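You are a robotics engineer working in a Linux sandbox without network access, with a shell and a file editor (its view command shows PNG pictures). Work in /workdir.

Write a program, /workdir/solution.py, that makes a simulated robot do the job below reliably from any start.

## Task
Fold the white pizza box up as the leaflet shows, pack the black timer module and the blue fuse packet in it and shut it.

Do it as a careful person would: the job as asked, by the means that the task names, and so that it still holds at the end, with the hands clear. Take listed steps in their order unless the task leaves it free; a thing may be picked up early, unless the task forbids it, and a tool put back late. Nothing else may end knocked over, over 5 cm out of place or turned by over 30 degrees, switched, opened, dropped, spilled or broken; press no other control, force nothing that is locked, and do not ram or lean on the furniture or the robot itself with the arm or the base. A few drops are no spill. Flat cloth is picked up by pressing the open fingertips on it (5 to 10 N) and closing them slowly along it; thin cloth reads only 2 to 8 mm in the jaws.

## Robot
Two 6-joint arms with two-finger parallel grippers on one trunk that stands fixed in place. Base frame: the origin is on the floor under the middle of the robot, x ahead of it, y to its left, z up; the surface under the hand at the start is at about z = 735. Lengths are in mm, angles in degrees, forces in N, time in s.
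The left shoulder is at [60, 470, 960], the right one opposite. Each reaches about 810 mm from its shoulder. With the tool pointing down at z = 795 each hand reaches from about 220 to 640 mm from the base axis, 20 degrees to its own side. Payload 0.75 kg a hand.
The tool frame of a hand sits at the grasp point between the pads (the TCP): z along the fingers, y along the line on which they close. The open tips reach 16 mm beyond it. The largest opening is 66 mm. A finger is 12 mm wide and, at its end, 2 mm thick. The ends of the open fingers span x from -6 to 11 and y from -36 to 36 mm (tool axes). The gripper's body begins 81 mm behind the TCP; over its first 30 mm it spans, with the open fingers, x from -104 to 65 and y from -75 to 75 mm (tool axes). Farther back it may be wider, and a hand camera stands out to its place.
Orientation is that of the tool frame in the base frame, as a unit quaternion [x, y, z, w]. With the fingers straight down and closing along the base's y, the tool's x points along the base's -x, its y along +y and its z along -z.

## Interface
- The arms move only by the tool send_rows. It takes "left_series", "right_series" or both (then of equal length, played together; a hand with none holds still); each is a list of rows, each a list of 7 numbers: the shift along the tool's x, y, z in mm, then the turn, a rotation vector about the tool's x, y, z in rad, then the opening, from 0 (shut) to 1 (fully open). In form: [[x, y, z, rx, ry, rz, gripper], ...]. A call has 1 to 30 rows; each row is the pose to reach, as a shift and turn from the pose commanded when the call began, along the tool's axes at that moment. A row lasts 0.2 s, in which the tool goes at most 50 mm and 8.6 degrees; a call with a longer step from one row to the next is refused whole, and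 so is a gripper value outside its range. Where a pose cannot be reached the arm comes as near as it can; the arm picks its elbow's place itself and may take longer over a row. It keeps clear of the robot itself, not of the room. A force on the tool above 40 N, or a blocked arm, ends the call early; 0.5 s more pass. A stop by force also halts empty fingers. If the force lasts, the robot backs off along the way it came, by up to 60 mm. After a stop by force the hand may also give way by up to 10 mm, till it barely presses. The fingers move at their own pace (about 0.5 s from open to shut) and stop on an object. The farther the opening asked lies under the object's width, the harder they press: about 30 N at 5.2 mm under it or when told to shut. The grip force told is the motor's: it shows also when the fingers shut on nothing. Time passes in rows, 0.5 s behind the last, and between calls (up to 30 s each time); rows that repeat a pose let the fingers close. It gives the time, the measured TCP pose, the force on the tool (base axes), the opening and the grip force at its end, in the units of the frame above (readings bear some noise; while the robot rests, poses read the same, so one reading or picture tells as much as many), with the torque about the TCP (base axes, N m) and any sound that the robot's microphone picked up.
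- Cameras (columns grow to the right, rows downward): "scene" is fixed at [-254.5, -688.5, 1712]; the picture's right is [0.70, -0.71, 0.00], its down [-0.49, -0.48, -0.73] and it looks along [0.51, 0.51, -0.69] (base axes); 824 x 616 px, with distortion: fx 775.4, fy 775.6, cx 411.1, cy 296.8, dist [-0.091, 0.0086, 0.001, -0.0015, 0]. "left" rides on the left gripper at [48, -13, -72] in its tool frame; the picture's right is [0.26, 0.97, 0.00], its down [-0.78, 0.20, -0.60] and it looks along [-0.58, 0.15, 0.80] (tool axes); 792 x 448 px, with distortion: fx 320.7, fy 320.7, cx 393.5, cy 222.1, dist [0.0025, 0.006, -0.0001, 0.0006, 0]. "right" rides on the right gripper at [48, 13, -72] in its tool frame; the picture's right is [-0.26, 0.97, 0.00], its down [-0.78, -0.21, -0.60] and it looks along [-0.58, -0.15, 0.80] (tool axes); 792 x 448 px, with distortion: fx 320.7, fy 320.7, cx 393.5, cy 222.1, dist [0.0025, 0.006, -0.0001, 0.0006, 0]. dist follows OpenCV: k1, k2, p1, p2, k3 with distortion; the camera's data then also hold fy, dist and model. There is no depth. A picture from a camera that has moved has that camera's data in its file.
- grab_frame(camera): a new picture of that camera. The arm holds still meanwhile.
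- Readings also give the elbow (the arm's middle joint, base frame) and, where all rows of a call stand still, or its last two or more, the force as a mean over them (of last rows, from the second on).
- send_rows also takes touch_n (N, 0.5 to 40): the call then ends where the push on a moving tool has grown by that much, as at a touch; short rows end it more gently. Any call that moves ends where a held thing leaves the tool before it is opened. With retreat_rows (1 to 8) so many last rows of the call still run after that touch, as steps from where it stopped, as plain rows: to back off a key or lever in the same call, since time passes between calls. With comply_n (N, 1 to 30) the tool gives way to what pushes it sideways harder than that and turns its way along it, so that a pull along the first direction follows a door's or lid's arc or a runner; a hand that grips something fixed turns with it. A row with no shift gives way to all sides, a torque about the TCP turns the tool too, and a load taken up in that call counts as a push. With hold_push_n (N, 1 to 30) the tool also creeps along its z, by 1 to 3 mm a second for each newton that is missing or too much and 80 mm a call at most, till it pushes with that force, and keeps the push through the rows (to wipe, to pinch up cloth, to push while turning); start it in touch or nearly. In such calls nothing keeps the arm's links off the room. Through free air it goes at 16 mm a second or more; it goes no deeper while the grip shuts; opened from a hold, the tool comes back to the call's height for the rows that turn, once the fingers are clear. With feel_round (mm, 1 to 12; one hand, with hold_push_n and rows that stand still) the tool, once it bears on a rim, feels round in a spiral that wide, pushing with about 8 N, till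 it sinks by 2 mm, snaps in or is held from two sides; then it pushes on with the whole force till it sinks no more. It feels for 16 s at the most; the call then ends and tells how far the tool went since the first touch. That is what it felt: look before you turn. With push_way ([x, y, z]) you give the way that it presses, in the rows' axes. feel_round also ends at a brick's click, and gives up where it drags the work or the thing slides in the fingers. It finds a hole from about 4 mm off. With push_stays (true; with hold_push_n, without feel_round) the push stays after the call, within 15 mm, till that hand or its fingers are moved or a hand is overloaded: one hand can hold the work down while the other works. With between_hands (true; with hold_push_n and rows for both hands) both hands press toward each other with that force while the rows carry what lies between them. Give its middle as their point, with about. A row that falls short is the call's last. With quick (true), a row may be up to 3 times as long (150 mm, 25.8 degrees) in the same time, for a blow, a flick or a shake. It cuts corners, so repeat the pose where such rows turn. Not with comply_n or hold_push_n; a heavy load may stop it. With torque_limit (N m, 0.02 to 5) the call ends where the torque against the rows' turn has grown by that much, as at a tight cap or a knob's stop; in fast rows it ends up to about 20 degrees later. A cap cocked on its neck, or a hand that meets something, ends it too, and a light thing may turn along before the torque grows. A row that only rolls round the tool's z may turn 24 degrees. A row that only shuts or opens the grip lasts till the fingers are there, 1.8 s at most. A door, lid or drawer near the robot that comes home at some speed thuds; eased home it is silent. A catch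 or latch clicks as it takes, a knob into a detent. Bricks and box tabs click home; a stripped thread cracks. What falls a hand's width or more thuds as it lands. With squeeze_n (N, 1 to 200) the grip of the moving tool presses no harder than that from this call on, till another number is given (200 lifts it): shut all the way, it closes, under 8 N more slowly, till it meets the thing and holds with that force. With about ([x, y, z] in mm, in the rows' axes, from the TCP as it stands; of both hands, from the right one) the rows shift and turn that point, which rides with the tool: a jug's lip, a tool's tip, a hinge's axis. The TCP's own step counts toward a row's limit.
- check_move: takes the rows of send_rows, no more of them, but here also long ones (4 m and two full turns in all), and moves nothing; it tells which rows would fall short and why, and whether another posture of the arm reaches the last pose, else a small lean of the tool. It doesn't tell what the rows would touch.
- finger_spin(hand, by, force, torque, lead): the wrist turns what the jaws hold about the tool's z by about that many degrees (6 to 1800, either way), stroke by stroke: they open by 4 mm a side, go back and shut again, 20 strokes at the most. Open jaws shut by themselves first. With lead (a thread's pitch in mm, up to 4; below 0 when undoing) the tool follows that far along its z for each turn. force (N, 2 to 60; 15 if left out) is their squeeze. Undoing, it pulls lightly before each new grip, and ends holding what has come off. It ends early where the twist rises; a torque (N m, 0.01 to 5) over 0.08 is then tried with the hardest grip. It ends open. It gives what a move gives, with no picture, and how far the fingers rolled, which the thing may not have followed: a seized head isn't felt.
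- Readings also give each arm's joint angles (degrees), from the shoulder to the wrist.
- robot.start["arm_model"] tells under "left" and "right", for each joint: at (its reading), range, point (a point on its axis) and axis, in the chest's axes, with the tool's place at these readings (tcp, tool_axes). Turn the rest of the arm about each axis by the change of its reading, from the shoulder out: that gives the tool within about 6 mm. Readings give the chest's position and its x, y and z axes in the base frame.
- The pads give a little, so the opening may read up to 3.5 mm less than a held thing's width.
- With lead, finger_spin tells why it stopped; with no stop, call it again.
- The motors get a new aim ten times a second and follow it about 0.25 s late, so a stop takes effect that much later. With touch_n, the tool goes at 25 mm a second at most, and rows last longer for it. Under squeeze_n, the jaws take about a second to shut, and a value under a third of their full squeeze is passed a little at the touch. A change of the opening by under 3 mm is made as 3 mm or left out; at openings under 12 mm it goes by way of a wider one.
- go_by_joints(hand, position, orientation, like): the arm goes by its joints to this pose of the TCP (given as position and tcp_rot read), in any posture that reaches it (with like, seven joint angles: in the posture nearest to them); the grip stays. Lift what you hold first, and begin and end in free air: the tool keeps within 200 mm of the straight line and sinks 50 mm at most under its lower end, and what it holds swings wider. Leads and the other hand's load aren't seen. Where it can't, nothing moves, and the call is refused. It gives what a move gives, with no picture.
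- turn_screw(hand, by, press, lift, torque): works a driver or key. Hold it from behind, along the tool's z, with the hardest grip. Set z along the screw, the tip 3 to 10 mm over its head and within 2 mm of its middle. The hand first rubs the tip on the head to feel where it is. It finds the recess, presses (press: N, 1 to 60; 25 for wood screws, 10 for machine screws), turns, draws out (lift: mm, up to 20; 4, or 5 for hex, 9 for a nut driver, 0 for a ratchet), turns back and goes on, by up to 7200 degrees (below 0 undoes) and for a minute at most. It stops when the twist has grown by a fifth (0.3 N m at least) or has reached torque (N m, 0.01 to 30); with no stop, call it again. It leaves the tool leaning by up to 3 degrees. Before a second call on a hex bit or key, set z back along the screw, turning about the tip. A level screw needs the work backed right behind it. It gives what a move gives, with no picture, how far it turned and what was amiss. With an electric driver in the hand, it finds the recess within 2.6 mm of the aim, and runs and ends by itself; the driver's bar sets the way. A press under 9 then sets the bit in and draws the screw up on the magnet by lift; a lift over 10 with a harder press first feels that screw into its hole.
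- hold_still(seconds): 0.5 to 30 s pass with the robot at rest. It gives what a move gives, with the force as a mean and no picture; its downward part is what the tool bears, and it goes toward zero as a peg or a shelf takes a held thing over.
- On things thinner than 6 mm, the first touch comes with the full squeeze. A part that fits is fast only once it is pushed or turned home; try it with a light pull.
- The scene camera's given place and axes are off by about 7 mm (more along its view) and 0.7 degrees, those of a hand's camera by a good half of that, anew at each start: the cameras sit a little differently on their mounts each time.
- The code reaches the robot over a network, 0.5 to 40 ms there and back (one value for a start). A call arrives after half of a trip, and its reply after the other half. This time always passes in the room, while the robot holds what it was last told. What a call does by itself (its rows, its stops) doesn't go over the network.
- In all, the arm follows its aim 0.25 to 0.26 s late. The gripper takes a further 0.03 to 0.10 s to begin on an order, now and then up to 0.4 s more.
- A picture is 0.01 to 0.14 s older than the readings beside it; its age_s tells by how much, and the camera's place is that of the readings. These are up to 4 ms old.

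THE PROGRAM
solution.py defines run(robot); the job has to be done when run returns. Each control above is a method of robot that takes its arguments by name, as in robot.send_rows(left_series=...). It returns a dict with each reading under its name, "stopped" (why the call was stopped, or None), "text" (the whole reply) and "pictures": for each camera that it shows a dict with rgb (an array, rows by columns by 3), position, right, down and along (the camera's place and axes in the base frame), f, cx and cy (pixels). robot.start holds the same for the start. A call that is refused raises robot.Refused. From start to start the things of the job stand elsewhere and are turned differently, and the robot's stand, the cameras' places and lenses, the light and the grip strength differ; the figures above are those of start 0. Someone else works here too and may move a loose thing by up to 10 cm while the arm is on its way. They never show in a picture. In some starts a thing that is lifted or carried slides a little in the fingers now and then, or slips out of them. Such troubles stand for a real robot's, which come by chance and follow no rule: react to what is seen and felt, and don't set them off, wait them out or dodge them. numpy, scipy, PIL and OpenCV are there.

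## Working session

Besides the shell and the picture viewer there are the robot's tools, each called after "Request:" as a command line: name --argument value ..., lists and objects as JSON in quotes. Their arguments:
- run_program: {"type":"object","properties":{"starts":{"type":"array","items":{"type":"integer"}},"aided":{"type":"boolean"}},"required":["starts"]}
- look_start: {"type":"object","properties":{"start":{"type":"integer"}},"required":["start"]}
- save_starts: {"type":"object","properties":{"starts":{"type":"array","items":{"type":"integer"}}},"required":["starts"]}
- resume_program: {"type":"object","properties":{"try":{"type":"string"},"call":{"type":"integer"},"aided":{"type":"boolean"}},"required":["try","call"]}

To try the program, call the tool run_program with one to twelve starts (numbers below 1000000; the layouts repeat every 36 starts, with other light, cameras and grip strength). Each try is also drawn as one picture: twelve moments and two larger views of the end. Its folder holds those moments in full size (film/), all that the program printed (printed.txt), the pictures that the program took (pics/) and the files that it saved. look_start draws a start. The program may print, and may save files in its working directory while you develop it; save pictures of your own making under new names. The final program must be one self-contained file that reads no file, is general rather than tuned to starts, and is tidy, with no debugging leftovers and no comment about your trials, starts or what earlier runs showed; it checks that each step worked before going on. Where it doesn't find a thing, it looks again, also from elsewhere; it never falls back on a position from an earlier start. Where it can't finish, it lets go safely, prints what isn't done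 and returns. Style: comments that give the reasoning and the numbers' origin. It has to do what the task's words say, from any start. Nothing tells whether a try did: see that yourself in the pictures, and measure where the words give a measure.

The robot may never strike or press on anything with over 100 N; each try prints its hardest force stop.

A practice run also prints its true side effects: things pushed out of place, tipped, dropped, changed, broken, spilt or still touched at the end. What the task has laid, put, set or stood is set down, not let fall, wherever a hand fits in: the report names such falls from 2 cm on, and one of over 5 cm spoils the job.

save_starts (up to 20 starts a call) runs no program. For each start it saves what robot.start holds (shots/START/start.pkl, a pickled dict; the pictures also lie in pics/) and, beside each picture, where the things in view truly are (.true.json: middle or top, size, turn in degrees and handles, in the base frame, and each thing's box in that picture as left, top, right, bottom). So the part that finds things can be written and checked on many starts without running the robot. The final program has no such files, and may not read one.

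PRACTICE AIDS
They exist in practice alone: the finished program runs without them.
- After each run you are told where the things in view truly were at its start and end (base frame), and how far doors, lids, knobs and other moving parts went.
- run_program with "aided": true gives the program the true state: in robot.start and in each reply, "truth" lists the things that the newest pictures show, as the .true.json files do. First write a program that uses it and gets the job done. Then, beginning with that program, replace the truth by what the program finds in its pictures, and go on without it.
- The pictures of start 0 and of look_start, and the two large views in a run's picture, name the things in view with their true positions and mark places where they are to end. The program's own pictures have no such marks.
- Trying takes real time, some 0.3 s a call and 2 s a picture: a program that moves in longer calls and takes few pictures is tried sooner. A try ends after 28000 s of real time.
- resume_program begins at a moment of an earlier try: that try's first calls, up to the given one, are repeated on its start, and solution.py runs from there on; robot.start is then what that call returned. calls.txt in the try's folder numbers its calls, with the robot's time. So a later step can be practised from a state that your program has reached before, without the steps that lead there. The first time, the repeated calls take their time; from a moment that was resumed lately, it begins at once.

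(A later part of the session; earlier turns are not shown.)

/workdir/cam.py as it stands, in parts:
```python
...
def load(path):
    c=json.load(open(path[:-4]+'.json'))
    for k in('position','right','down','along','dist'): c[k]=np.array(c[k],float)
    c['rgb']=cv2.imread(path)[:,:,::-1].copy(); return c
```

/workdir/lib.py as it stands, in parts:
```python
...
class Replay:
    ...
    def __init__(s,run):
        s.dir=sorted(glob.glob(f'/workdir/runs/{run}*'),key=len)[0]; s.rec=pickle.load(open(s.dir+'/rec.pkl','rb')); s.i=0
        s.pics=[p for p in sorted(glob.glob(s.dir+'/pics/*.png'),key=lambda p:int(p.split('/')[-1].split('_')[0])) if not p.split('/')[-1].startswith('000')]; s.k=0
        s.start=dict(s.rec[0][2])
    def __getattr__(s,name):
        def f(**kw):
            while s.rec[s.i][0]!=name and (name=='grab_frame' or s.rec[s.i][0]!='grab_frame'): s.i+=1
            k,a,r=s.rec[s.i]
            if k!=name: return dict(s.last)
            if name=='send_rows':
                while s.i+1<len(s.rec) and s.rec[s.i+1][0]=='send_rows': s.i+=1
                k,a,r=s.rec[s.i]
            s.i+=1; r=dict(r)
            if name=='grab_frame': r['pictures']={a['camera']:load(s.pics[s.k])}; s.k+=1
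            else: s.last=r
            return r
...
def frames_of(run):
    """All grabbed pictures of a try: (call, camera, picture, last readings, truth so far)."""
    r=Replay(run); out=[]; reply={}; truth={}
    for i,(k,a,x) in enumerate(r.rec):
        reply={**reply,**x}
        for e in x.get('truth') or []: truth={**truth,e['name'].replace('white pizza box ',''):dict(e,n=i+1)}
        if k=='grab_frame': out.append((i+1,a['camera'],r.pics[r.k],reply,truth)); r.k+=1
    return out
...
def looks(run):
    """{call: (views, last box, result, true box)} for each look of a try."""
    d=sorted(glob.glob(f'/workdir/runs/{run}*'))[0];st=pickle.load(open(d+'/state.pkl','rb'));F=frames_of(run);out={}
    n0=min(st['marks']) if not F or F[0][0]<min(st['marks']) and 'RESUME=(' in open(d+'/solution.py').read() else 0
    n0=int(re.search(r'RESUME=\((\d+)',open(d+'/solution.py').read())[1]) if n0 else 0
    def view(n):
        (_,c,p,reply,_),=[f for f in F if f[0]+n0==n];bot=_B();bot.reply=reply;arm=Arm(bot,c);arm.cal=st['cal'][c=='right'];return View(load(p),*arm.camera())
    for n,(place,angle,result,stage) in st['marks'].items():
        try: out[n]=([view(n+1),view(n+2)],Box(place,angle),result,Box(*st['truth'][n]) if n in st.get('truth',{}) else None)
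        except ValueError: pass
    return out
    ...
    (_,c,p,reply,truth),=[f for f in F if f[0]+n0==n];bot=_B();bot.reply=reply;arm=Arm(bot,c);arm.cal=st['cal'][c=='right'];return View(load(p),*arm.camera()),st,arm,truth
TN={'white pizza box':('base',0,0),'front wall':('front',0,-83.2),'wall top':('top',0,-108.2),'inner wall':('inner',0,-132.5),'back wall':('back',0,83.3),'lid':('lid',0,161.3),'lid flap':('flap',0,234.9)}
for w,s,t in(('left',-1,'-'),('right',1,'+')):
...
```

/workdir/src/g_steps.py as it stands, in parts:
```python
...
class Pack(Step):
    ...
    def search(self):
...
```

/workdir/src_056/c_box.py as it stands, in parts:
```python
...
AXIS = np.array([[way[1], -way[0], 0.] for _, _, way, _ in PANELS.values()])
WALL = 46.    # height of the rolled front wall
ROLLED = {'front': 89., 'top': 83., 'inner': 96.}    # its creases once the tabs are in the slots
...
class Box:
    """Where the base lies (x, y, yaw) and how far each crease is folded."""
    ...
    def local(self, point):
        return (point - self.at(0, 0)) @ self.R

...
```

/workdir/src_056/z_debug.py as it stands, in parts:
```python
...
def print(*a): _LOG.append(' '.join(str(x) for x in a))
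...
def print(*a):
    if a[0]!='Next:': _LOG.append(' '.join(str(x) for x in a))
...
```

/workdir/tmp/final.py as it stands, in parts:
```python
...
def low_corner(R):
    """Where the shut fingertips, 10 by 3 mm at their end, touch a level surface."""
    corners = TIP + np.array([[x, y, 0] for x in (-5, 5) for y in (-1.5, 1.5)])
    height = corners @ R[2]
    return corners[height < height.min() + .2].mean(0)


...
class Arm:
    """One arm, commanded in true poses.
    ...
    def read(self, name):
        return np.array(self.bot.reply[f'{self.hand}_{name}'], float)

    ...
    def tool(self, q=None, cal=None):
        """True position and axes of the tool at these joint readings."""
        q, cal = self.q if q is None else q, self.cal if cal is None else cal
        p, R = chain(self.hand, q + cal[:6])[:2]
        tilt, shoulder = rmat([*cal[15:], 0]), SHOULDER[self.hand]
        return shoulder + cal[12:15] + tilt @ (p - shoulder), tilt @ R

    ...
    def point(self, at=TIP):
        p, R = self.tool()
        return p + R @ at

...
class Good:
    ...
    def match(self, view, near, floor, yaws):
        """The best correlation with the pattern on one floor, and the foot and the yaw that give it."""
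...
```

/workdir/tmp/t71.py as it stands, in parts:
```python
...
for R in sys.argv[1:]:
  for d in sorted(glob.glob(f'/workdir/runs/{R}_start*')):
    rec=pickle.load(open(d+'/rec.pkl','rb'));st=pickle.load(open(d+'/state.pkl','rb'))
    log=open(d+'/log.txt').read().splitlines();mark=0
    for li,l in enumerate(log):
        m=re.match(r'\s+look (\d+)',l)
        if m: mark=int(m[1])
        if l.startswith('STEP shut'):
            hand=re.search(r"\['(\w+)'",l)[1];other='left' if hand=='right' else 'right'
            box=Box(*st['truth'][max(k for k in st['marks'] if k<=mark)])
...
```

```bash
cd /workdir && cat > tmp/t72.py <<'E'
from lib import *
for R in sys.argv[1:]:
  for d in sorted(glob.glob(f'/workdir/runs/{R}_start*')):
    rec=pickle.load(open(d+'/rec.pkl','rb'));st=pickle.load(open(d+'/state.pkl','rb'))
    log=open(d+'/log.txt').read().splitlines();mark=0
    for li,l in enumerate(log):
        m=re.match(r'\s+look (\d+)',l)
        if m: mark=int(m[1])
        if l.startswith('STEP shut'):
            hand=re.search(r"\['(\w+)'",l)[1];other='left' if hand=='right' else 'right'
            reply={};prev=None;T={}
            for i,(k,kw,r) in enumerate(rec):
                old=reply;reply={**reply,**r};To=dict(T)
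                for e in r.get('truth') or []: T[e['name'].replace('white pizza box','').strip()]=e
                if i+1>mark+4 and k=='send_rows' and len(kw.get(other+'_series',[]))in(9,10,11) and not kw.get(hand+'_series') and prev==hand:
                    box=Box((*To['']['centre'][:2],To['']['yaw']))
                    bot=type('B',(),{})();bot.reply=old;arm=Arm(bot,other);arm.cal=st['cal'][other=='right']
                    R_=arm.tool()[1]
                    out=f' tip{box.local(arm.point())} low{box.local(arm.point(low_corner(R_)))} F{np.array(old[other+"_ft_force"])@box.R} '
                    out+=' '.join(f"{n[:2]}{To[n]['now']:.0f}>{T[n]['now']:.0f}" for n in('front wall','wall top','inner wall','lid flap','lid'))
                    print(d[14:17],d[23:],i+1,l[14:].replace("'",'')[-14:].ljust(14),out);break
                if k=='send_rows': prev=hand if kw.get(hand+'_series') and not kw.get(other+'_series') else None
                if i+1>mark+30: break
E
./py tmp/t72.py 052 055 056; cat src/c_box.py | sed -n 1,75p
```

```text
052 10 481  0), [(1, 0)]]  tip[ -6.3 -58.8  47. ] low[ -6.3 -59.8  46. ] F[-3.9 -4.3 23. ] fr91>89 wa81>81 in98>98 li55>45 li63>63
052 11 450  0), [(1, 0)]]  tip[  0.9 -56.8  45.9] low[  0.9 -57.9  44.8] F[-1.8 -5.1 23.1] fr91>89 wa81>81 in98>98 li51>41 li62>62
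052 12 587 , [(-1, -15)]]  tip[  1.6 -56.6  47.1] low[  6.4 -56.8  45.1] F[ 2.3 -1.5 20.4] fr89>89 wa88>88 in91>91 li51>41 li61>64
052 13 537  0), [(1, 0)]]  tip[ -0.6 -54.6  45.9] low[ -0.6 -55.7  44.9] F[-1.5 -2.1 20.1] fr91>89 wa84>84 in94>95 li52>42 li62>62
052 14 507  0), [(1, 0)]]  tip[ -1.5 -58.3  46.1] low[ -1.5 -59.3  45. ] F[-1.7 -4.4 21.6] fr91>89 wa86>86 in93>93 li55>45 li61>60
052 2 576 ), [(1, -15)]]  tip[ -3.7 -52.3  47.3] low[ -8.5 -52.4  45.3] F[-2.4 -1.3 20.6] fr91>89 wa86>86 in94>94 li56>45 li60>61
052 28 537 ), [(1, -15)]]  tip[ -2.2 -58.4  47.7] low[ -7.  -58.5  45.7] F[-5.1 -2.5 22.9] fr90>89 wa81>81 in98>98 li54>45 li59>63
052 3 511  0), [(1, 0)]]  tip[  0.8 -55.   46.4] low[  0.8 -56.1  45.3] F[-0.9 -2.6 21.2] fr91>89 wa83>83 in96>96 li55>46 li61>61
052 7 501  0), [(1, 0)]]  tip[ -3.5 -58.2  45.8] low[ -3.5 -59.3  44.8] F[-1.  -1.8 19.8] fr91>89 wa86>86 in93>93 li50>40 li63>62
052 8 582 ), [(1, -15)]]  tip[  4.  -57.6  48.7] low[ -0.8 -57.7  46.7] F[-1.5 -1.1 22.9] fr90>89 wa82>82 in97>97 li49>40 li59>62
055 36 599  0), [(1, 0)]]  tip[  0.8 -56.3  46.6] low[  0.8 -57.4  45.6] F[-1.5 -4.5 20.2] fr91>89 wa82>82 in97>97 li51>42 li61>61
055 40 520 15), [(1, 0)]]  tip[  7.7 -54.9  47.9] low[  7.8 -55.9  46.8] F[-0.8 -2.  22.6] fr91>89 wa85>85 in94>94 li53>42 li61>62
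055 53 657 15), [(1, 0)]]  tip[ -0.  -64.5  44.7] low[ -0.  -65.5  43.7] F[-2.  -2.3 21.6] fr90>89 wa80>80 in99>99 li53>44 li64>63
055 53 689 15), [(1, 0)]]  tip[ -1.6 -65.   44.6] low[ -1.6 -66.   43.6] F[-3.2 -1.7 20.9] fr90>89 wa80>80 in99>99 li54>44 li72>71
055 53 719 15), [(1, 0)]]  tip[ -1.2 -64.9  44.7] low[ -1.2 -65.9  43.6] F[-2.4 -1.1 20.3] fr90>89 wa80>80 in99>99 li54>47 li71>70
055 59 606  0), [(1, 0)]]  tip[  5.2 -56.9  45.9] low[  5.2 -58.   44.8] F[-0.9 -5.2 23.3] fr91>89 wa83>83 in96>96 li54>43 li61>61
055 63 537  0), [(1, 0)]]  tip[  0.7 -53.8  46.5] low[  0.7 -54.9  45.5] F[-0.7 -1.4 19.3] fr91>89 wa83>83 in96>96 li52>42 li60>61
055 65 656  0), [(1, 0)]]  tip[  1.4 -59.7  46. ] low[  1.4 -60.8  45. ] F[-1.3 -4.5 20.6] fr91>89 wa89>89 in90>90 li54>46 li62>62
055 66 600  0), [(1, 0)]]  tip[ -6.9 -57.5  45.5] low[ -6.9 -58.6  44.4] F[-2.3 -4.4 20.7] fr91>89 wa86>86 in92>93 li53>42 li63>62
055 66 681 15), [(1, 0)]]  tip[ -6.  -60.9  43.3] low[ -6.  -61.9  42.2] F[-3.3 -3.  20.2] fr91>89 wa90>90 in88>89 li56>47 li71>69
055 66 681 15), [(1, 0)]]  tip[ -6.  -60.9  43.3] low[ -6.  -61.9  42.2] F[-3.3 -3.  20.2] fr91>89 wa90>90 in88>89 li56>47 li71>69
055 67 571  0), [(1, 0)]]  tip[ -5.4 -58.7  46.1] low[ -5.4 -59.8  45. ] F[-2.4 -1.4 20. ] fr90>89 wa88>88 in91>91 li54>44 li62>61
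055 68 510  0), [(1, 0)]]  tip[ -4.1 -55.1  47. ] low[ -4.  -56.1  45.9] F[-0.3  0.1 21.7] fr90>89 wa80>80 in99>99 li52>43 li61>61
055 69 534 , [(-1, -15)]]  tip[  1.  -56.8  48.2] low[  5.9 -57.   46.3] F[ 8.5 -4.2 24.5] fr91>89 wa88>88 in91>91 li53>42 li60>62
055 70 563 ), [(1, -15)]]  tip[ -1.  -56.1  46.1] low[ -5.9 -56.2  44.1] F[-2.7 -1.7 21.2] fr90>90 wa92>74 in87>104 li56>51 li59>38
055 70 582 ), [(1, -30)]]  tip[ -0.5 -55.4  47.2] low[ -4.8 -54.7  44.4] F[-1.2  0.8 19.3] fr89>89 wa91>91 in88>88 li55>44 li62>63
055 71 525  0), [(1, 0)]]  tip[ -1.2 -58.6  45.6] low[ -1.2 -59.7  44.5] F[-3.2 -4.5 20.9] fr90>89 wa80>80 in99>99 li53>42 li62>63
055 71 560  0), [(1, 0)]]  tip[ -4.3 -57.5  45.9] low[ -4.3 -58.5  44.9] F[-2.2 -1.5 20.7] fr90>89 wa80>80 in99>99 li56>48 li70>68
056 37 539 0), [(1, 15)]]  tip[  5.2 -58.3  46.8] low[ 10.1 -58.4  44.9] F[-1.7 -4.4 22. ] fr91>89 wa84>84 in95>95 li53>44 li60>61
056 38 588 ), [(1, -15)]]  tip[  0.  -54.   48.6] low[ -4.8 -54.1  46.6] F[-1.4 -2.2 21.5] fr89>89 wa80>80 in99>99 li52>44 li61>62
056 39 648  0), [(1, 0)]]  tip[  0.5 -55.2  47.3] low[  0.5 -56.3  46.2] F[ 0.9 -1.8 20.2] fr90>89 wa80>80 in98>98 li52>44 li61>60
056 41 473 ), [(1, -15)]]  tip[ -5.7 -61.4  47.7] low[-10.5 -61.5  45.7] F[-3.6 -1.8 21.4] fr89>89 wa84>84 in95>95 li48>39 li61>62
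056 42 557  0), [(1, 0)]]  tip[ -1.4 -56.8  45.7] low[ -1.4 -57.9  44.6] F[-1.2 -1.2 20. ] fr90>89 wa92>92 in87>87 li50>42 li62>62
056 45 488  0), [(1, 0)]]  tip[ -3.8 -56.9  46.7] low[ -3.8 -57.9  45.6] F[-1.4 -1.4 20.4] fr90>89 wa86>86 in93>93 li55>44 li61>61
056 51 510 , [(-1, -15)]]  tip[  5.  -57.8  48. ] low[  9.8 -57.9  46. ] F[ 3.1 -3.1 22.7] fr90>89 wa84>84 in95>95 li51>41 li59>62
056 53 696 15), [(1, 0)]]  tip[  0.6 -62.   46.5] low[  0.6 -63.1  45.4] F[-2.5 -3.2 21.6] fr90>89 wa83>83 in96>96 li52>43 li63>62
056 64 613  0), [(1, 0)]]  tip[  0.8 -57.4  46.3] low[  0.8 -58.5  45.2] F[-2.  -1.3 23.1] fr91>89 wa81>81 in98>98 li49>39 li60>61
056 66 618  0), [(1, 0)]]  tip[ -7.3 -58.8  45.9] low[ -7.4 -59.9  44.8] F[-1.4 -3.7 20.7] fr91>89 wa86>86 in93>93 li49>39 li63>62
056 70 562 ), [(1, -15)]]  tip[ -4.6 -56.6  45.9] low[ -9.4 -56.8  43.9] F[-5.  -1.4 21.4] fr90>89 wa90>79 in89>100 li53>44 li59>39
056 71 520  0), [(1, 0)]]  tip[ -3.7 -57.   46.7] low[ -3.7 -58.1  45.6] F[-1.6 -2.5 19.3] fr90>89 wa81>81 in98>98 li53>44 li62>61


# ---------------------------------------------------------------- the box
def both_halves(points):
    return points + [(-u, v) for u, v in points[::-1]]


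# The flat blank in (u, v), measured in close pictures. For each panel: the panel that it hangs on,
# the middle of that crease, the direction from the crease to the free edge, and the outline.
CARD = 3.
PANELS = {
    'base': (None, (0, 0), (0, 0), both_halves([(91.5, -61.5), (91.5, 61.5)])),
    'front': ('base', (0, -61.5), (0, -1), both_halves([(92.8, -104.5), (92.8, -61.5)])),
    'top': ('front', (0, -104.5), (0, -1), both_halves([(88.9, -111.3), (88.9, -104.5)])),
    'inner': ('top', (0, -111.3), (0, -1), both_halves(
        [(33, -152.3), (34, -155.3), (67, -155.3), (68, -152.3), (85.4, -152.3), (88.5, -111.3)])),
    'back': ('base', (0, 61.5), (0, 1), both_halves([(91.45, 61.5), (91.45, 104.7)])),
    'lid': ('back', (0, 104.7), (0, 1), both_halves([(87.9, 104.7), (87.9, 217.7)])),
    'flap': ('lid', (0, 217.7), (0, 1), both_halves([(82.3, 217.7), (70.8, 252.2)]))}
PANELS.update({
    name + tag: (parent, (s * crease[0], crease[1]), (s * way[0], way[1]), [(s * u, v) for u, v in outline][::s])
    for s, tag in ((-1, '-'), (1, '+')) for name, parent, crease, way, outline in (
        ('side', 'base', (91.5, 0), (1, 0), [(91.5, -58.4), (134.3, -58.4), (134.3, 58.4), (91.5, 58.4)]),
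        ('front ear', 'side' + tag, (113.3, -58.2), (0, -1),
         [(94.5, -114.1), (122.3, -114.1), (132.2, -94), (132.2, -58.2), (94.5, -58.2)]),
        ('back ear', 'side' + tag, (113.3, 58.2), (0, 1),
         [(94.5, 58.2), (132.3, 58.2), (132.3, 88.5), (122.5, 108.4), (94.5, 108.4)]),
        ('wing', 'lid', (86.9, 173), (1, 0),
         [(86.9, 110.3), (94, 111.5), (100.6, 116.2), (109.3, 126.3), (116.3, 137.9), (121.9, 149.5),
          (121.9, 197.3), (86.9, 211.2)]))})
SLOTS = [[(u, -52.8), (u + 36.6, -52.8), (u + 36.6, -57.45), (u, -57.45)] for u in (-68.5, 31.9)]
NAMES = list(PANELS)
PARENT = [NAMES.index(parent) if parent else -1 for parent, *_ in PANELS.values()]
CREASE = np.array([[*panel[1], 0.] for panel in PANELS.values()])
AXIS = np.array([[way[1], -way[0], 0.] for _, _, way, _ in PANELS.values()])
WALL = 46.    # height of the rolled front wall
ROLLED = {'front': 89., 'top': 83., 'inner': 96.}    # its creases once the tabs are in the slots
SHUT = {'back': 87., 'lid': 94., 'flap': 86.}    # the lid's once the flap is tucked in behind it


def family(i):
    """A panel and all those that it hangs on."""
    return [i] + family(PARENT[i]) if i >= 0 else []


CARRIES = np.array([[j in family(i) for i in range(len(NAMES))] for j in range(len(NAMES))])


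def covers(name, point, margin=0.):
    return cv2.pointPolygonTest(np.float32(PANELS[name][3]), (float(point[0]), float(point[1])), True) > -margin


def panel_points():
    """Points about 10 mm apart all over the card, and the panel of each."""
    found = []
    for i, name in enumerate(NAMES):
        low, high = np.min(PANELS[name][3], 0), np.max(PANELS[name][3], 0)
        grid = product(*(np.linspace(a, b, int((b - a) / 11) + 2) for a, b in zip(low, high)))
        found += [(u, v, 0, i) for u, v in grid if covers(name, (u, v), 2)]
    return np.array(found)[:, :3], np.array(found)[:, 3].astype(int)


POINTS, POINT_PANEL = panel_points()


class Box:
    """Where the base lies (x, y, yaw) and how far each crease is folded."""

    def __init__(self, place=(0, 0, 0), angles=()):
        self.place = np.array(place, float)
        self.angle = {**dict.fromkeys(NAMES, 0.), **dict(angles)}
        self.R, self.origin = Rz(self.place[2]), np.array([*self.place[:2], 0])
        self.U, self.V = self.R.T[:2]

    def but(self, angles=(), place=None):
```

```bash
cd /workdir && cat src/j_job.py; cat src/d_vision.py
```

```text
# ---------------------------------------------------------------- the job
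def leaflet(box):
    """The stages of the job in the leaflet's order. Within a stage the first step that is missing comes next."""
    near, far = '-+' if cosd(box.place[2]) > 0 else '+-'
    s = {'-': -1, '+': 1}
    return [
        [Lift('side' + near, 'side' + far), Lift('side' + far, 'side' + near),
         *(Fold('side' + tag, [(-u * s[tag], v) for v in (0, 35, -35) for u in (15, 35)], 148, 78, 86.) for tag in (near, far))],
        [Ear('front', far), Ear('front', near)],
        [Ear('back', near), Ear('back', far)],
        [Tip('front', (0, -88)), Roll()],
        # The flap is left springy, at about 55 degrees: its push on the front wall is what keeps the lid shut.
        [Tip('flap', (0, 238)), Fold('flap', [(0, 140), (0, 125), (-40, 130), (40, 130)], 97, 42, 54.)],
        [*(Tip('wing' + tag, (106 * s[tag], 175), 0) for tag in (near, far)),
         *(Fold('wing' + tag, [(-u * s[tag], v) for u, v in ((20, 140), (10, 160), (-10, 130), (45, 135))], 161, 88, 97.)
           for tag in (far, near))],
        # What is already folded is checked once more, since it cannot be mended with the lid up.
        [Roll(), Ear('back', near), Ear('back', far), Raise()],
        [Pack(good, u) for good, u in zip(goods(), (-33, 39))],
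        [Raise(), Shut()]]


class Job:
    def __init__(self, robot):
        self.bot = Bot(robot)
        self.eyes = Eyes(self.bot)
        self.stages = leaflet(self.eyes.box)

    def attempt(self, action, *arguments):
        """Do something, and get the hands out of it if it goes wrong."""
        try:
            action(*arguments)
            return True
        except Exception as trouble:
            print('That went wrong:', trouble)
            self.let_go()
            return False

    def let_go(self):
        """Open the fingers of the hands that are down at the work and draw them back, or else straight up one by one."""
        for arms, back in ((self.bot.arms, 30), (self.bot.arms[:1], 0), (self.bot.arms[1:], 0), (self.bot.arms[:1], 0)):
            paths = [Path(arm).by(0, 4, width=min(arm.width + 14, OPEN)) for arm in arms if arm.point()[2] < TABLE + 130]
            with suppress(Trouble):
                self.bot.play([path.by(-path.end.R[:, 2] * back).by(Z * 50) for path in paths], squeeze_n=200)
                if back:
                    return

    def look(self, result=()):
        if not any(self.attempt(self.eyes.look, dict(result), rank) for rank in range(5)):
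            raise Trouble('the box was not found again')

    def move_box(self, coming):
        """Bring the box to a place that suits the coming steps, in as few strokes as the arms allow."""
        eyes = self.eyes
        goal, promised = best_place(eyes.room, eyes.box, coming)
        for _ in range(12):
            off = norm(difference(PLACES[goal], eyes.box.place) * SLIDE_MM)
            if off < 8 or off < 35 and coming[0].plan(eyes)[0] > min(promised - 3, 6) and eyes.lies_well():
                return
            before, route = routes(eyes.room, eyes.box)[1], [goal]
            while before[route[-1]] >= 0:
                route.append(before[route[-1]])
            kind, moves = Draw if has_handle(eyes.box) else Slide, []
            route = [i for i in route if norm(difference(PLACES[i], eyes.box.place) * SLIDE_MM) < kind.longest] or [route[-1]]
            for target in dict.fromkeys(route[int(part * (len(route) - 1))] for part in (0, .3, .5, .7, .85)):
                moves.append(kind(eyes.room, eyes.box, difference(PLACES[target], eyes.box.place)))
                if moves[-1].score > 4:
                    break
            move = max(moves, key=lambda m: m.score)
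            if move.score < -10:
                return
            self.attempt(move.perform, eyes)
            self.look()

    def finish(self, stage, later):
        eyes, placed = self.eyes, False
        while missing := [step for step in stage if not step.done(eyes.box)]:
            step = missing[0]
            score, *plan = step.plan(eyes)
            if not placed and (score < 3 or not eyes.lies_well()):
                self.move_box(missing + later)
                placed = True
                continue
            step.tries, placed = step.tries + 1, False
            if step.tries > 7:
                raise Trouble(f'the step "{step}" did not work')
            if score > -15:
                print('Next:', step)
                self.attempt(step.perform, eyes, *plan)
                self.look(step.result)

    def work(self):
        self.eyes.calibrate()
        self.look()
        self.stages = leaflet(self.eyes.box)
        while len(self.stages) > 1:
            self.finish(self.stages[0], sum(self.stages[1:], []))
            del self.stages[0]
        self.finish(self.stages[0], [])
        # The lid has to stay shut by itself.
        self.bot.hold(10)
        self.look()
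        self.finish(self.stages[0], [])

    def missing(self):
        return dict.fromkeys(str(step) for stage in self.stages for step in stage if not step.done(self.eyes.box))


def run(robot):
    job = Job(robot)
    try:
        job.work()
        print('The box is folded, packed and shut.')
    except Exception as trouble:
        job.let_go()
        print(f'Stopped, since {trouble}. Not done: {", ".join(job.missing()) or "the last check"}.')


# ---------------------------------------------------------------- seeing the box
class View:
    """A picture, with the camera's position p and axes R (right, down, along)."""

    def __init__(self, picture, p=None, R=None):
        self.picture, self.rgb = picture, np.float32(picture['rgb'])
        self.p = np.array(picture['position'], float) if p is None else p
        self.R = np.column_stack([picture[axis] for axis in ('right', 'down', 'along')]) if R is None else R
        grey = cv2.GaussianBlur(self.rgb.mean(2), (0, 0), .6)
        self.white = max(np.percentile(grey, 98), 150)
        # Logarithms, so that an edge counts the same in shadow. Brown cut edges are darkest in blue.
        self.bright, self.blue = np.log(grey + 8), np.log(cv2.GaussianBlur(self.rgb[..., 2], (0, 0), .6) + 8)
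        # The robot is black and, unlike a cut edge or a slot, broad.
        robot = cv2.morphologyEx(np.uint8(grey < .3 * self.white), cv2.MORPH_OPEN, np.ones((9, 9), np.uint8))
        self.clear = 1 - cv2.dilate(robot, np.ones((11, 11), np.uint8))

    def move(self, change):
        self.p, self.R = self.p + change[:3], rmat(change[3:]) @ self.R

    def project(self, points):
        x, y, depth = np.moveaxis((points - self.p) @ self.R, -1, 0)
        x, y = (np.clip(c / np.maximum(depth, 1), -1.6, 1.6) for c in (x, y))
        (k1, k2, p1, p2, k3), r2, lens = self.picture['dist'], x * x + y * y, self.picture
        radial = 1 + r2 * (k1 + r2 * (k2 + r2 * k3))
        return np.stack([lens['f'] * (x * radial + 2 * p1 * x * y + p2 * (r2 + 2 * x * x)) + lens['cx'],
                         lens['fy'] * (y * radial + 2 * p2 * x * y + p1 * (r2 + 2 * y * y)) + lens['cy']], -1)

    def sees(self, pixels):
        return sample(self.clear, pixels, 0, 'constant') > 0


def sample(image, pixels, order=1, mode='nearest'):
    return map_coordinates(image, [pixels[..., 1], pixels[..., 0]], order=order, mode=mode)


def outline_points():
    """Points 6 mm apart along all outlines: panel, (u, v, 0), outward direction, and the panel whose
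    crease runs there (-1 on a cut edge)."""
    found = []
    for i, ring in [*enumerate(panel[3] for panel in PANELS.values()), *((0, slot) for slot in SLOTS)]:
        joined = [j for j in range(len(NAMES)) if i == PARENT[j] or j == PARENT[i]] if ring not in SLOTS else []
        for a, b in zip(np.array(ring), np.roll(ring, -1, 0)):
            out, count = unit(np.array([b[1] - a[1], a[0] - b[0]])), int(norm(b - a) / 6)
            for point in (a + (b - a) * (k + .5) / count for k in range(count)):
                crease = max((max(i, j) for j in joined if covers(NAMES[j], point + out)), default=-1)
                found.append((i, *point, 0, *out, 0, crease))
    found = np.array(found)
    return found[:, 0].astype(int), found[:, 1:4], found[:, 4:7], found[:, 7].astype(int)


EDGE_PANEL, EDGE_POINT, EDGE_OUT, EDGE_CREASE = outline_points()
CORNER = np.array([-140, -160])    # (u, v) of the first cell of the 1 mm masks of the panels
MASKS = np.array([cv2.fillPoly(np.zeros((420, 281), np.uint8), [np.int32(np.round(panel[3] - CORNER))], 1)
                  for panel in PANELS.values()], bool)


def card_on_ray(eye, points, R, t):
    """For every panel and point: how far behind the point the line of sight meets that panel (nan: nowhere)."""
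    eyes, rays = np.einsum('pi,pij->pj', eye - t, R), unit(points - eye) @ R
    far = -eyes[:, 2:] / np.where(np.abs(rays[..., 2]) < 1e-6, 1e-6, rays[..., 2])
    cell = np.clip(eyes[:, None, :2] + far[..., None] * rays[..., :2] - CORNER + .5, 0, [280, 419]).astype(int)
    met = MASKS[np.arange(len(R))[:, None], cell[..., 1], cell[..., 0]]
    return np.where(met, far - norm(points - eye, axis=1), np.nan)


class Edges:
    """The edges that a view should show of a box, and how the picture answers across each of them.

    A face that looks up is lit, so its border is a step from bright to darker. Of a steep panel the
    cut edge itself is seen, as a dark line.
    """

    def __init__(self, view, box, reach, panels=None):
        pick = np.arange(len(EDGE_PANEL)) if panels is None else np.flatnonzero(panels[EDGE_PANEL])
        (R, t), panel, crease = box.frames(), EDGE_PANEL[pick], EDGE_CREASE[pick]
        middle = t[panel] + np.einsum('nij,nj->ni', R[panel], EDGE_POINT[pick])
        out, inner, eye = np.einsum('nij,nj->ni', R[panel], EDGE_OUT[pick]), R[panel, :, 2], unit(view.p - middle)
        facing, cut = (eye * inner).sum(1), (eye * out).sum(1)
        face = inner * np.sign(facing)[:, None]
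        step = (face[:, 2] > .45) & (np.abs(facing) > .3)
        # Creases are rounded, so their outer edge lies short of the corner.
        points = middle + CARD / 2 * np.where(crease[:, None] >= 0, .7 * (face + out), face * step[:, None])
        ridge = (facing < -.55) & (face[:, 2] > .8) & (np.array([box.angle[name] for name in NAMES])[crease] > 60)
        other = np.arange(len(NAMES))[:, None] != panel
        ahead, beyond = (np.where(other, card_on_ray(view.p, points + out * d, R, t), np.nan) for d in (-1, 3.5))
        pixel, scale = view.project(points), view.picture['f'] / norm(view.p - points, axis=1)
        along = view.project(points + np.cross(inner, out)) - pixel
        good = view.sees(pixel) & (norm(along, axis=1) > .4 * scale) & ~(ahead < -3).any(0) & ~(beyond < -5).any(0)
        good &= np.where(crease >= 0, ridge, np.where(step, np.isnan(beyond).all(0) | (cut > .6), cut > .4))
        self.view, self.panel, self.points = view, panel[good], points[good]
        self.pixel, along, step = pixel[good], along[good], step[good]
        across = unit(along[:, ::-1] * [1, -1])
        across *= np.sign(((view.project(self.points + out[good]) - self.pixel) * across).sum(1))[:, None]
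        # Pixels that an edge moves across itself for each mm that its point moves along x, y and z.
        self.gain = np.column_stack([((view.project(self.points + d) - self.pixel) * across).sum(1) for d in (X, Y, Z)])
        self.offsets = np.arange(-reach, reach + .1, .5)
        line = self.pixel[:, None] + across[:, None] * self.offsets[:, None]
        half = np.where(step, 1.1, cut[good] * scale[good] * CARD / 2 + 1.3)[:, None, None] * across[:, None]

        def profile(image, rows, side):
            """Averaged over 6 mm of edge, about the pitch of the flutes that show in a cut."""
            return sum(sample(image, (line + side * half + along[:, None] * d)[rows]) for d in (-2.2, 0, 2.2)) / 3
        contrast = np.zeros(line.shape[:2])
        contrast[step] = profile(view.bright, step, -1) - profile(view.bright, step, 1)
        before, centre, after = (profile(view.blue, ~step, side) for side in (-1, 0, 1))
        contrast[~step] = .7 * np.minimum(before, after) + .15 * (before + after) - centre
        self.answer = np.maximum(contrast, 0) / (np.abs(contrast) + .2) * view.sees(line)

    def peaks(self):
        """Strength and exact offset of the local maxima of the answers."""
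        a, b, c = self.answer[:, :-2], self.answer[:, 1:-1], self.answer[:, 2:]
        strength = np.where((b > a) & (b >= c), np.maximum(b - .2, 0), 0)
        return strength, self.offsets[1:-1] + np.clip(.25 * (c - a) / np.maximum(2 * b - a - c, 1e-6), -.25, .25)

    def confirmed(self):
        """Which edges the picture shows within about a pixel of where they should be."""
        strength, offset = self.peaks()
        return ((strength > .12) & (np.abs(offset) < 1.3)).any(1)

    def by_box(self, box):
        """Pixels that each edge moves per mm or degree of x, y, yaw and each crease."""
        R, t = box.frames()
        axes, hinges = np.einsum('pij,pj->pi', R, AXIS), t + np.einsum('pij,pj->pi', R, CREASE)
        axes[0] = Z
        swing = np.radians(np.cross(axes[:, None], self.points - hinges[:, None]))
        return np.column_stack([self.gain[:, :2], ((swing * self.gain).sum(2) * CARRIES[:, self.panel]).T])

    def by_camera(self):
        return -np.column_stack([self.gain, np.radians(np.cross(self.points - self.view.p, self.gain))])


def fit_edges(edges, slopes, prior, spread, widths):
    """The change of parameters that lays the edges on nearby peaks, looked for in narrowing windows,
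    and its information matrix. `prior` and `spread` are what is expected of that change."""
    strength, offset = (np.vstack(part) for part in zip(*(e.peaks() for e in edges)))
    change, pull = np.zeros(len(prior)), np.diag(1 / np.square(spread))
    for width in np.repeat(widths, 3):
        weight = strength * np.exp(-.5 * ((offset - (slopes @ change)[:, None]) / width) ** 2)
        total = weight.sum(1) + 1e-9
        trust = slopes.T * total / (total + .1) / max(width, 1) ** 2
        information = trust @ slopes + pull
        change = np.linalg.solve(information, trust @ ((weight * offset).sum(1) / total) + pull @ prior)
    return change, information


def search_place(views, box, shift, turn, blur, panels=None):
    """The best place for the box on a grid of shifts and turns, forgiving `blur` pixels."""
    edges = [Edges(view, box, 1.2 * shift + 3 * turn, panels) for view in views]
    answer = maximum_filter1d(np.vstack([e.answer for e in edges]), int(4 * blur) + 1, axis=1)
    slopes = np.vstack([e.by_box(box)[:, :3] for e in edges])
    shifts = np.arange(-(shift // (1.5 * blur)), shift // (1.5 * blur) + 1) * 1.5 * blur
    grid = np.array(list(product(shifts, shifts, np.linspace(-turn, turn, 2 * int(turn / blur * 1.5) + 1))))
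    scores = np.zeros(len(grid))
    for slope, row in zip(slopes, answer):
        scores += np.interp(grid @ slope, edges[0].offsets, row, 0, 0)
    return box.but(place=box.place + grid[scores.argmax()])


def merit(views, box, panels=None, reach=1.):
    """Edges that are within `reach` pixels of where the box has them count for it, missing ones against it."""
    return sum(np.clip(Edges(view, box, reach, panels).answer.max(1) * 5 - 1.2, -1, 1).sum() for view in views)


def search_angles(views, box, name, choices, price=.03, reach=1.):
    """The box with each of several sets of angles, those first that the pictures show best.
    Each degree of change has its price in merit."""
    def score(angles):
        change = sum(abs(angle - box.angle[crease]) for crease, angle in angles.items())
        return merit(views, box.but(angles), CARRIES[NAMES.index(name)], reach) - price * change
    return [box.but(angles) for angles in sorted(choices, key=score, reverse=True)]


def search_crease(views, box, name, price):
    angles = np.arange(-10, 93, 2) if name in ('front', 'back', 'lid') else np.arange(-12, 125, 3)
    return search_angles(views, box, name, [{name: a} for a in angles], price)[0]


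def refine(views, box, spread, widths, place_spread=(20, 20, 10), sway=np.zeros((0, 6))):
    """Fit place and creases together. `spread` tells how far each crease may be from where it is,
    and the rows of `sway` how far the cameras may be shifted and turned."""
    box, spread = box.but(box.locked()), {**spread, **dict.fromkeys(box.locked(), .01)}
    expected = np.array([*box.place, *(box.angle[name] for name in NAMES[1:]), *[0] * len(sway)])
    state, spread = expected.copy(), [*place_spread, *(spread.get(name, 1.5) for name in NAMES[1:]), *[1] * len(sway)]
    for window in (widths, (1, .7)):
        edges = [Edges(view, box, 2 * widths[0] + 2) for view in views]
        slopes = np.vstack([np.hstack([e.by_box(box), e.by_camera() @ sway.T]) for e in edges])
        change = fit_edges(edges, slopes, expected - state, spread, window)[0]
        state += change
        box = Box(state[:3], zip(NAMES[1:], state[3:]))
        for view in views:
            view.move(change[len(NAMES) + 2:] @ sway)
    return box


def refine_close(view, box, loose, fingertip):
    """The same for a close view. In a cramped posture the hand may be tipped by a degree about its fingertips."""
    tips = [[*np.radians(np.cross(axis, view.p - fingertip)), *axis] for axis in (.6 * X, .6 * Y)]
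    return refine([view], box, dict.fromkeys(loose, 4), (9, 6, 4, 2.5), (2, 2, 1), np.array([[*Z, 0, 0, 0], *tips]))


def agreement(views, box):
    """For each panel, how many of its edge points the views confirm and how many they should."""
    edges = [Edges(view, box, 2) for view in views]
    panel, confirmed = np.concatenate([e.panel for e in edges]), np.concatenate([e.confirmed() for e in edges])
    return np.bincount(panel, confirmed, len(NAMES)), np.bincount(panel, minlength=len(NAMES))


def locate_camera(view, box, doubt):
    """Move a view's camera, which may be off by `doubt` mm at the box, till the box fits the picture.
    Returns the information matrix of its shift and turn."""
    found = search_place([view], box, doubt, doubt / 9, 1 + doubt / 20)
    view.p, view.R = box.origin + box.R @ found.R.T @ (view.p - found.origin), box.R @ found.R.T @ view.R
    for widths in ((3 + doubt / 12, 4, 3), (3, 2, 1.4), (1, .7)):
        edges = Edges(view, box, 2 * widths[0] + 2)
        change, information = fit_edges([edges], edges.by_camera(), np.zeros(6), [30] * 3 + [5] * 3, widths)
        view.move(change)
    return information


def fit_front(views, box):
    """The front wall's three creases have to be looked for together: latched, or sprung back part way."""
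    curls = ((0, 0), (30, 8), (54, 8), (54, 32), (54, 48), (42, 62))
    loose = [dict(zip(ROLLED, (front, *curl))) for curl in curls for front in range(0, 70, 2)]
    boxes = [box.but(ROLLED), *search_angles(views, box, 'front', loose, reach=1.5)[:4]]
    return max((refine(views, b, dict.fromkeys(ROLLED, 10), (3, 2)) for b in boxes), key=lambda b: merit(views, b))


def fit_lid(views, box):
    """Likewise the back wall and the lid, which show few edges of their own once the wings stand up."""
    loose = [{'back': back, 'lid': lid} for back in range(4, 53, 8) for lid in np.arange(-4, 70, 2.5)]
    boxes = [refine(views, b, {'back': 5, 'lid': 5}, (4, 3, 2)) for b in search_angles(views, box, 'back', loose, reach=2.5)[:5]]
    boxes = [box.but(SHUT), *(search_crease(views, b, 'flap', .1) for b in boxes)]
    return max((refine(views, b, dict.fromkeys(SHUT, 3), (3, 2)) for b in boxes), key=lambda b: merit(views, b))


def fit_creases(views, box, names):
    """Look for these creases over their whole range, and for any other whose panel is not where it was."""
    for price in (.03, .4):
        if 'top' in names or 'front' in names and box.rolled:
            box, names = fit_front(views, box), set(names) - set(ROLLED)
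        if 'back' in names and box.total('wing-', 'wing+') > 140:
            box, names = fit_lid(views, box), set(names) - set(SHUT)
        for name in sorted(set(names) - set(box.locked()), key=NAMES.index):
            box = search_crease(views, box, name, price)
        box = refine(views, box, {**dict.fromkeys(NAMES, 2.5), **dict.fromkeys(names, 6)}, (2.5, 1.6))
        confirmed, expected = agreement(views, box)
        names = {NAMES[j] for i in np.flatnonzero((expected >= 6) & (confirmed < .5 * expected)) for j in family(i)[:-1]}
        if not names:
            break
    return box


def track(views, box, result):
    """The box that the views show, given the last one and the angles that some creases should have now.

    The search spreads out from the last place, since the box may have slipped or been moved.
    """
    shifts = np.array(list(product(range(-110, 111, 55), range(-110, 111, 55), (0, -22, 22))))
    shifts, found = shifts[np.argsort(norm(shifts * [1, 1, 2], axis=1))], []

    def share(candidate):
        confirmed, expected = (n.sum() for n in agreement(views, candidate))
        return confirmed / max(expected, 50)
    for group in (shifts[:1], shifts[1:19], shifts[19:]):
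        guesses = [refine(views, search_place(views, box.but(angles, box.place + shift), 36, 13, 2.5), dict.fromkeys(result, 8), (4, 3, 2))
                   for shift in group for angles in ([result, {}] if result else [{}])]
        for guess in sorted(guesses, key=share, reverse=True)[:2]:
            found.append(fit_creases(views, guess, result))
        if max(map(share, found)) > .75:
            break
    best = max(found, key=lambda candidate: merit(views, candidate))
    # The shut box shows mostly thin edges, of which fewer are confirmed.
    return best.but(place=(*best.place[:2], wrap(best.place[2]))) if share(best) > (.5 if best.shut else .6) else None
```

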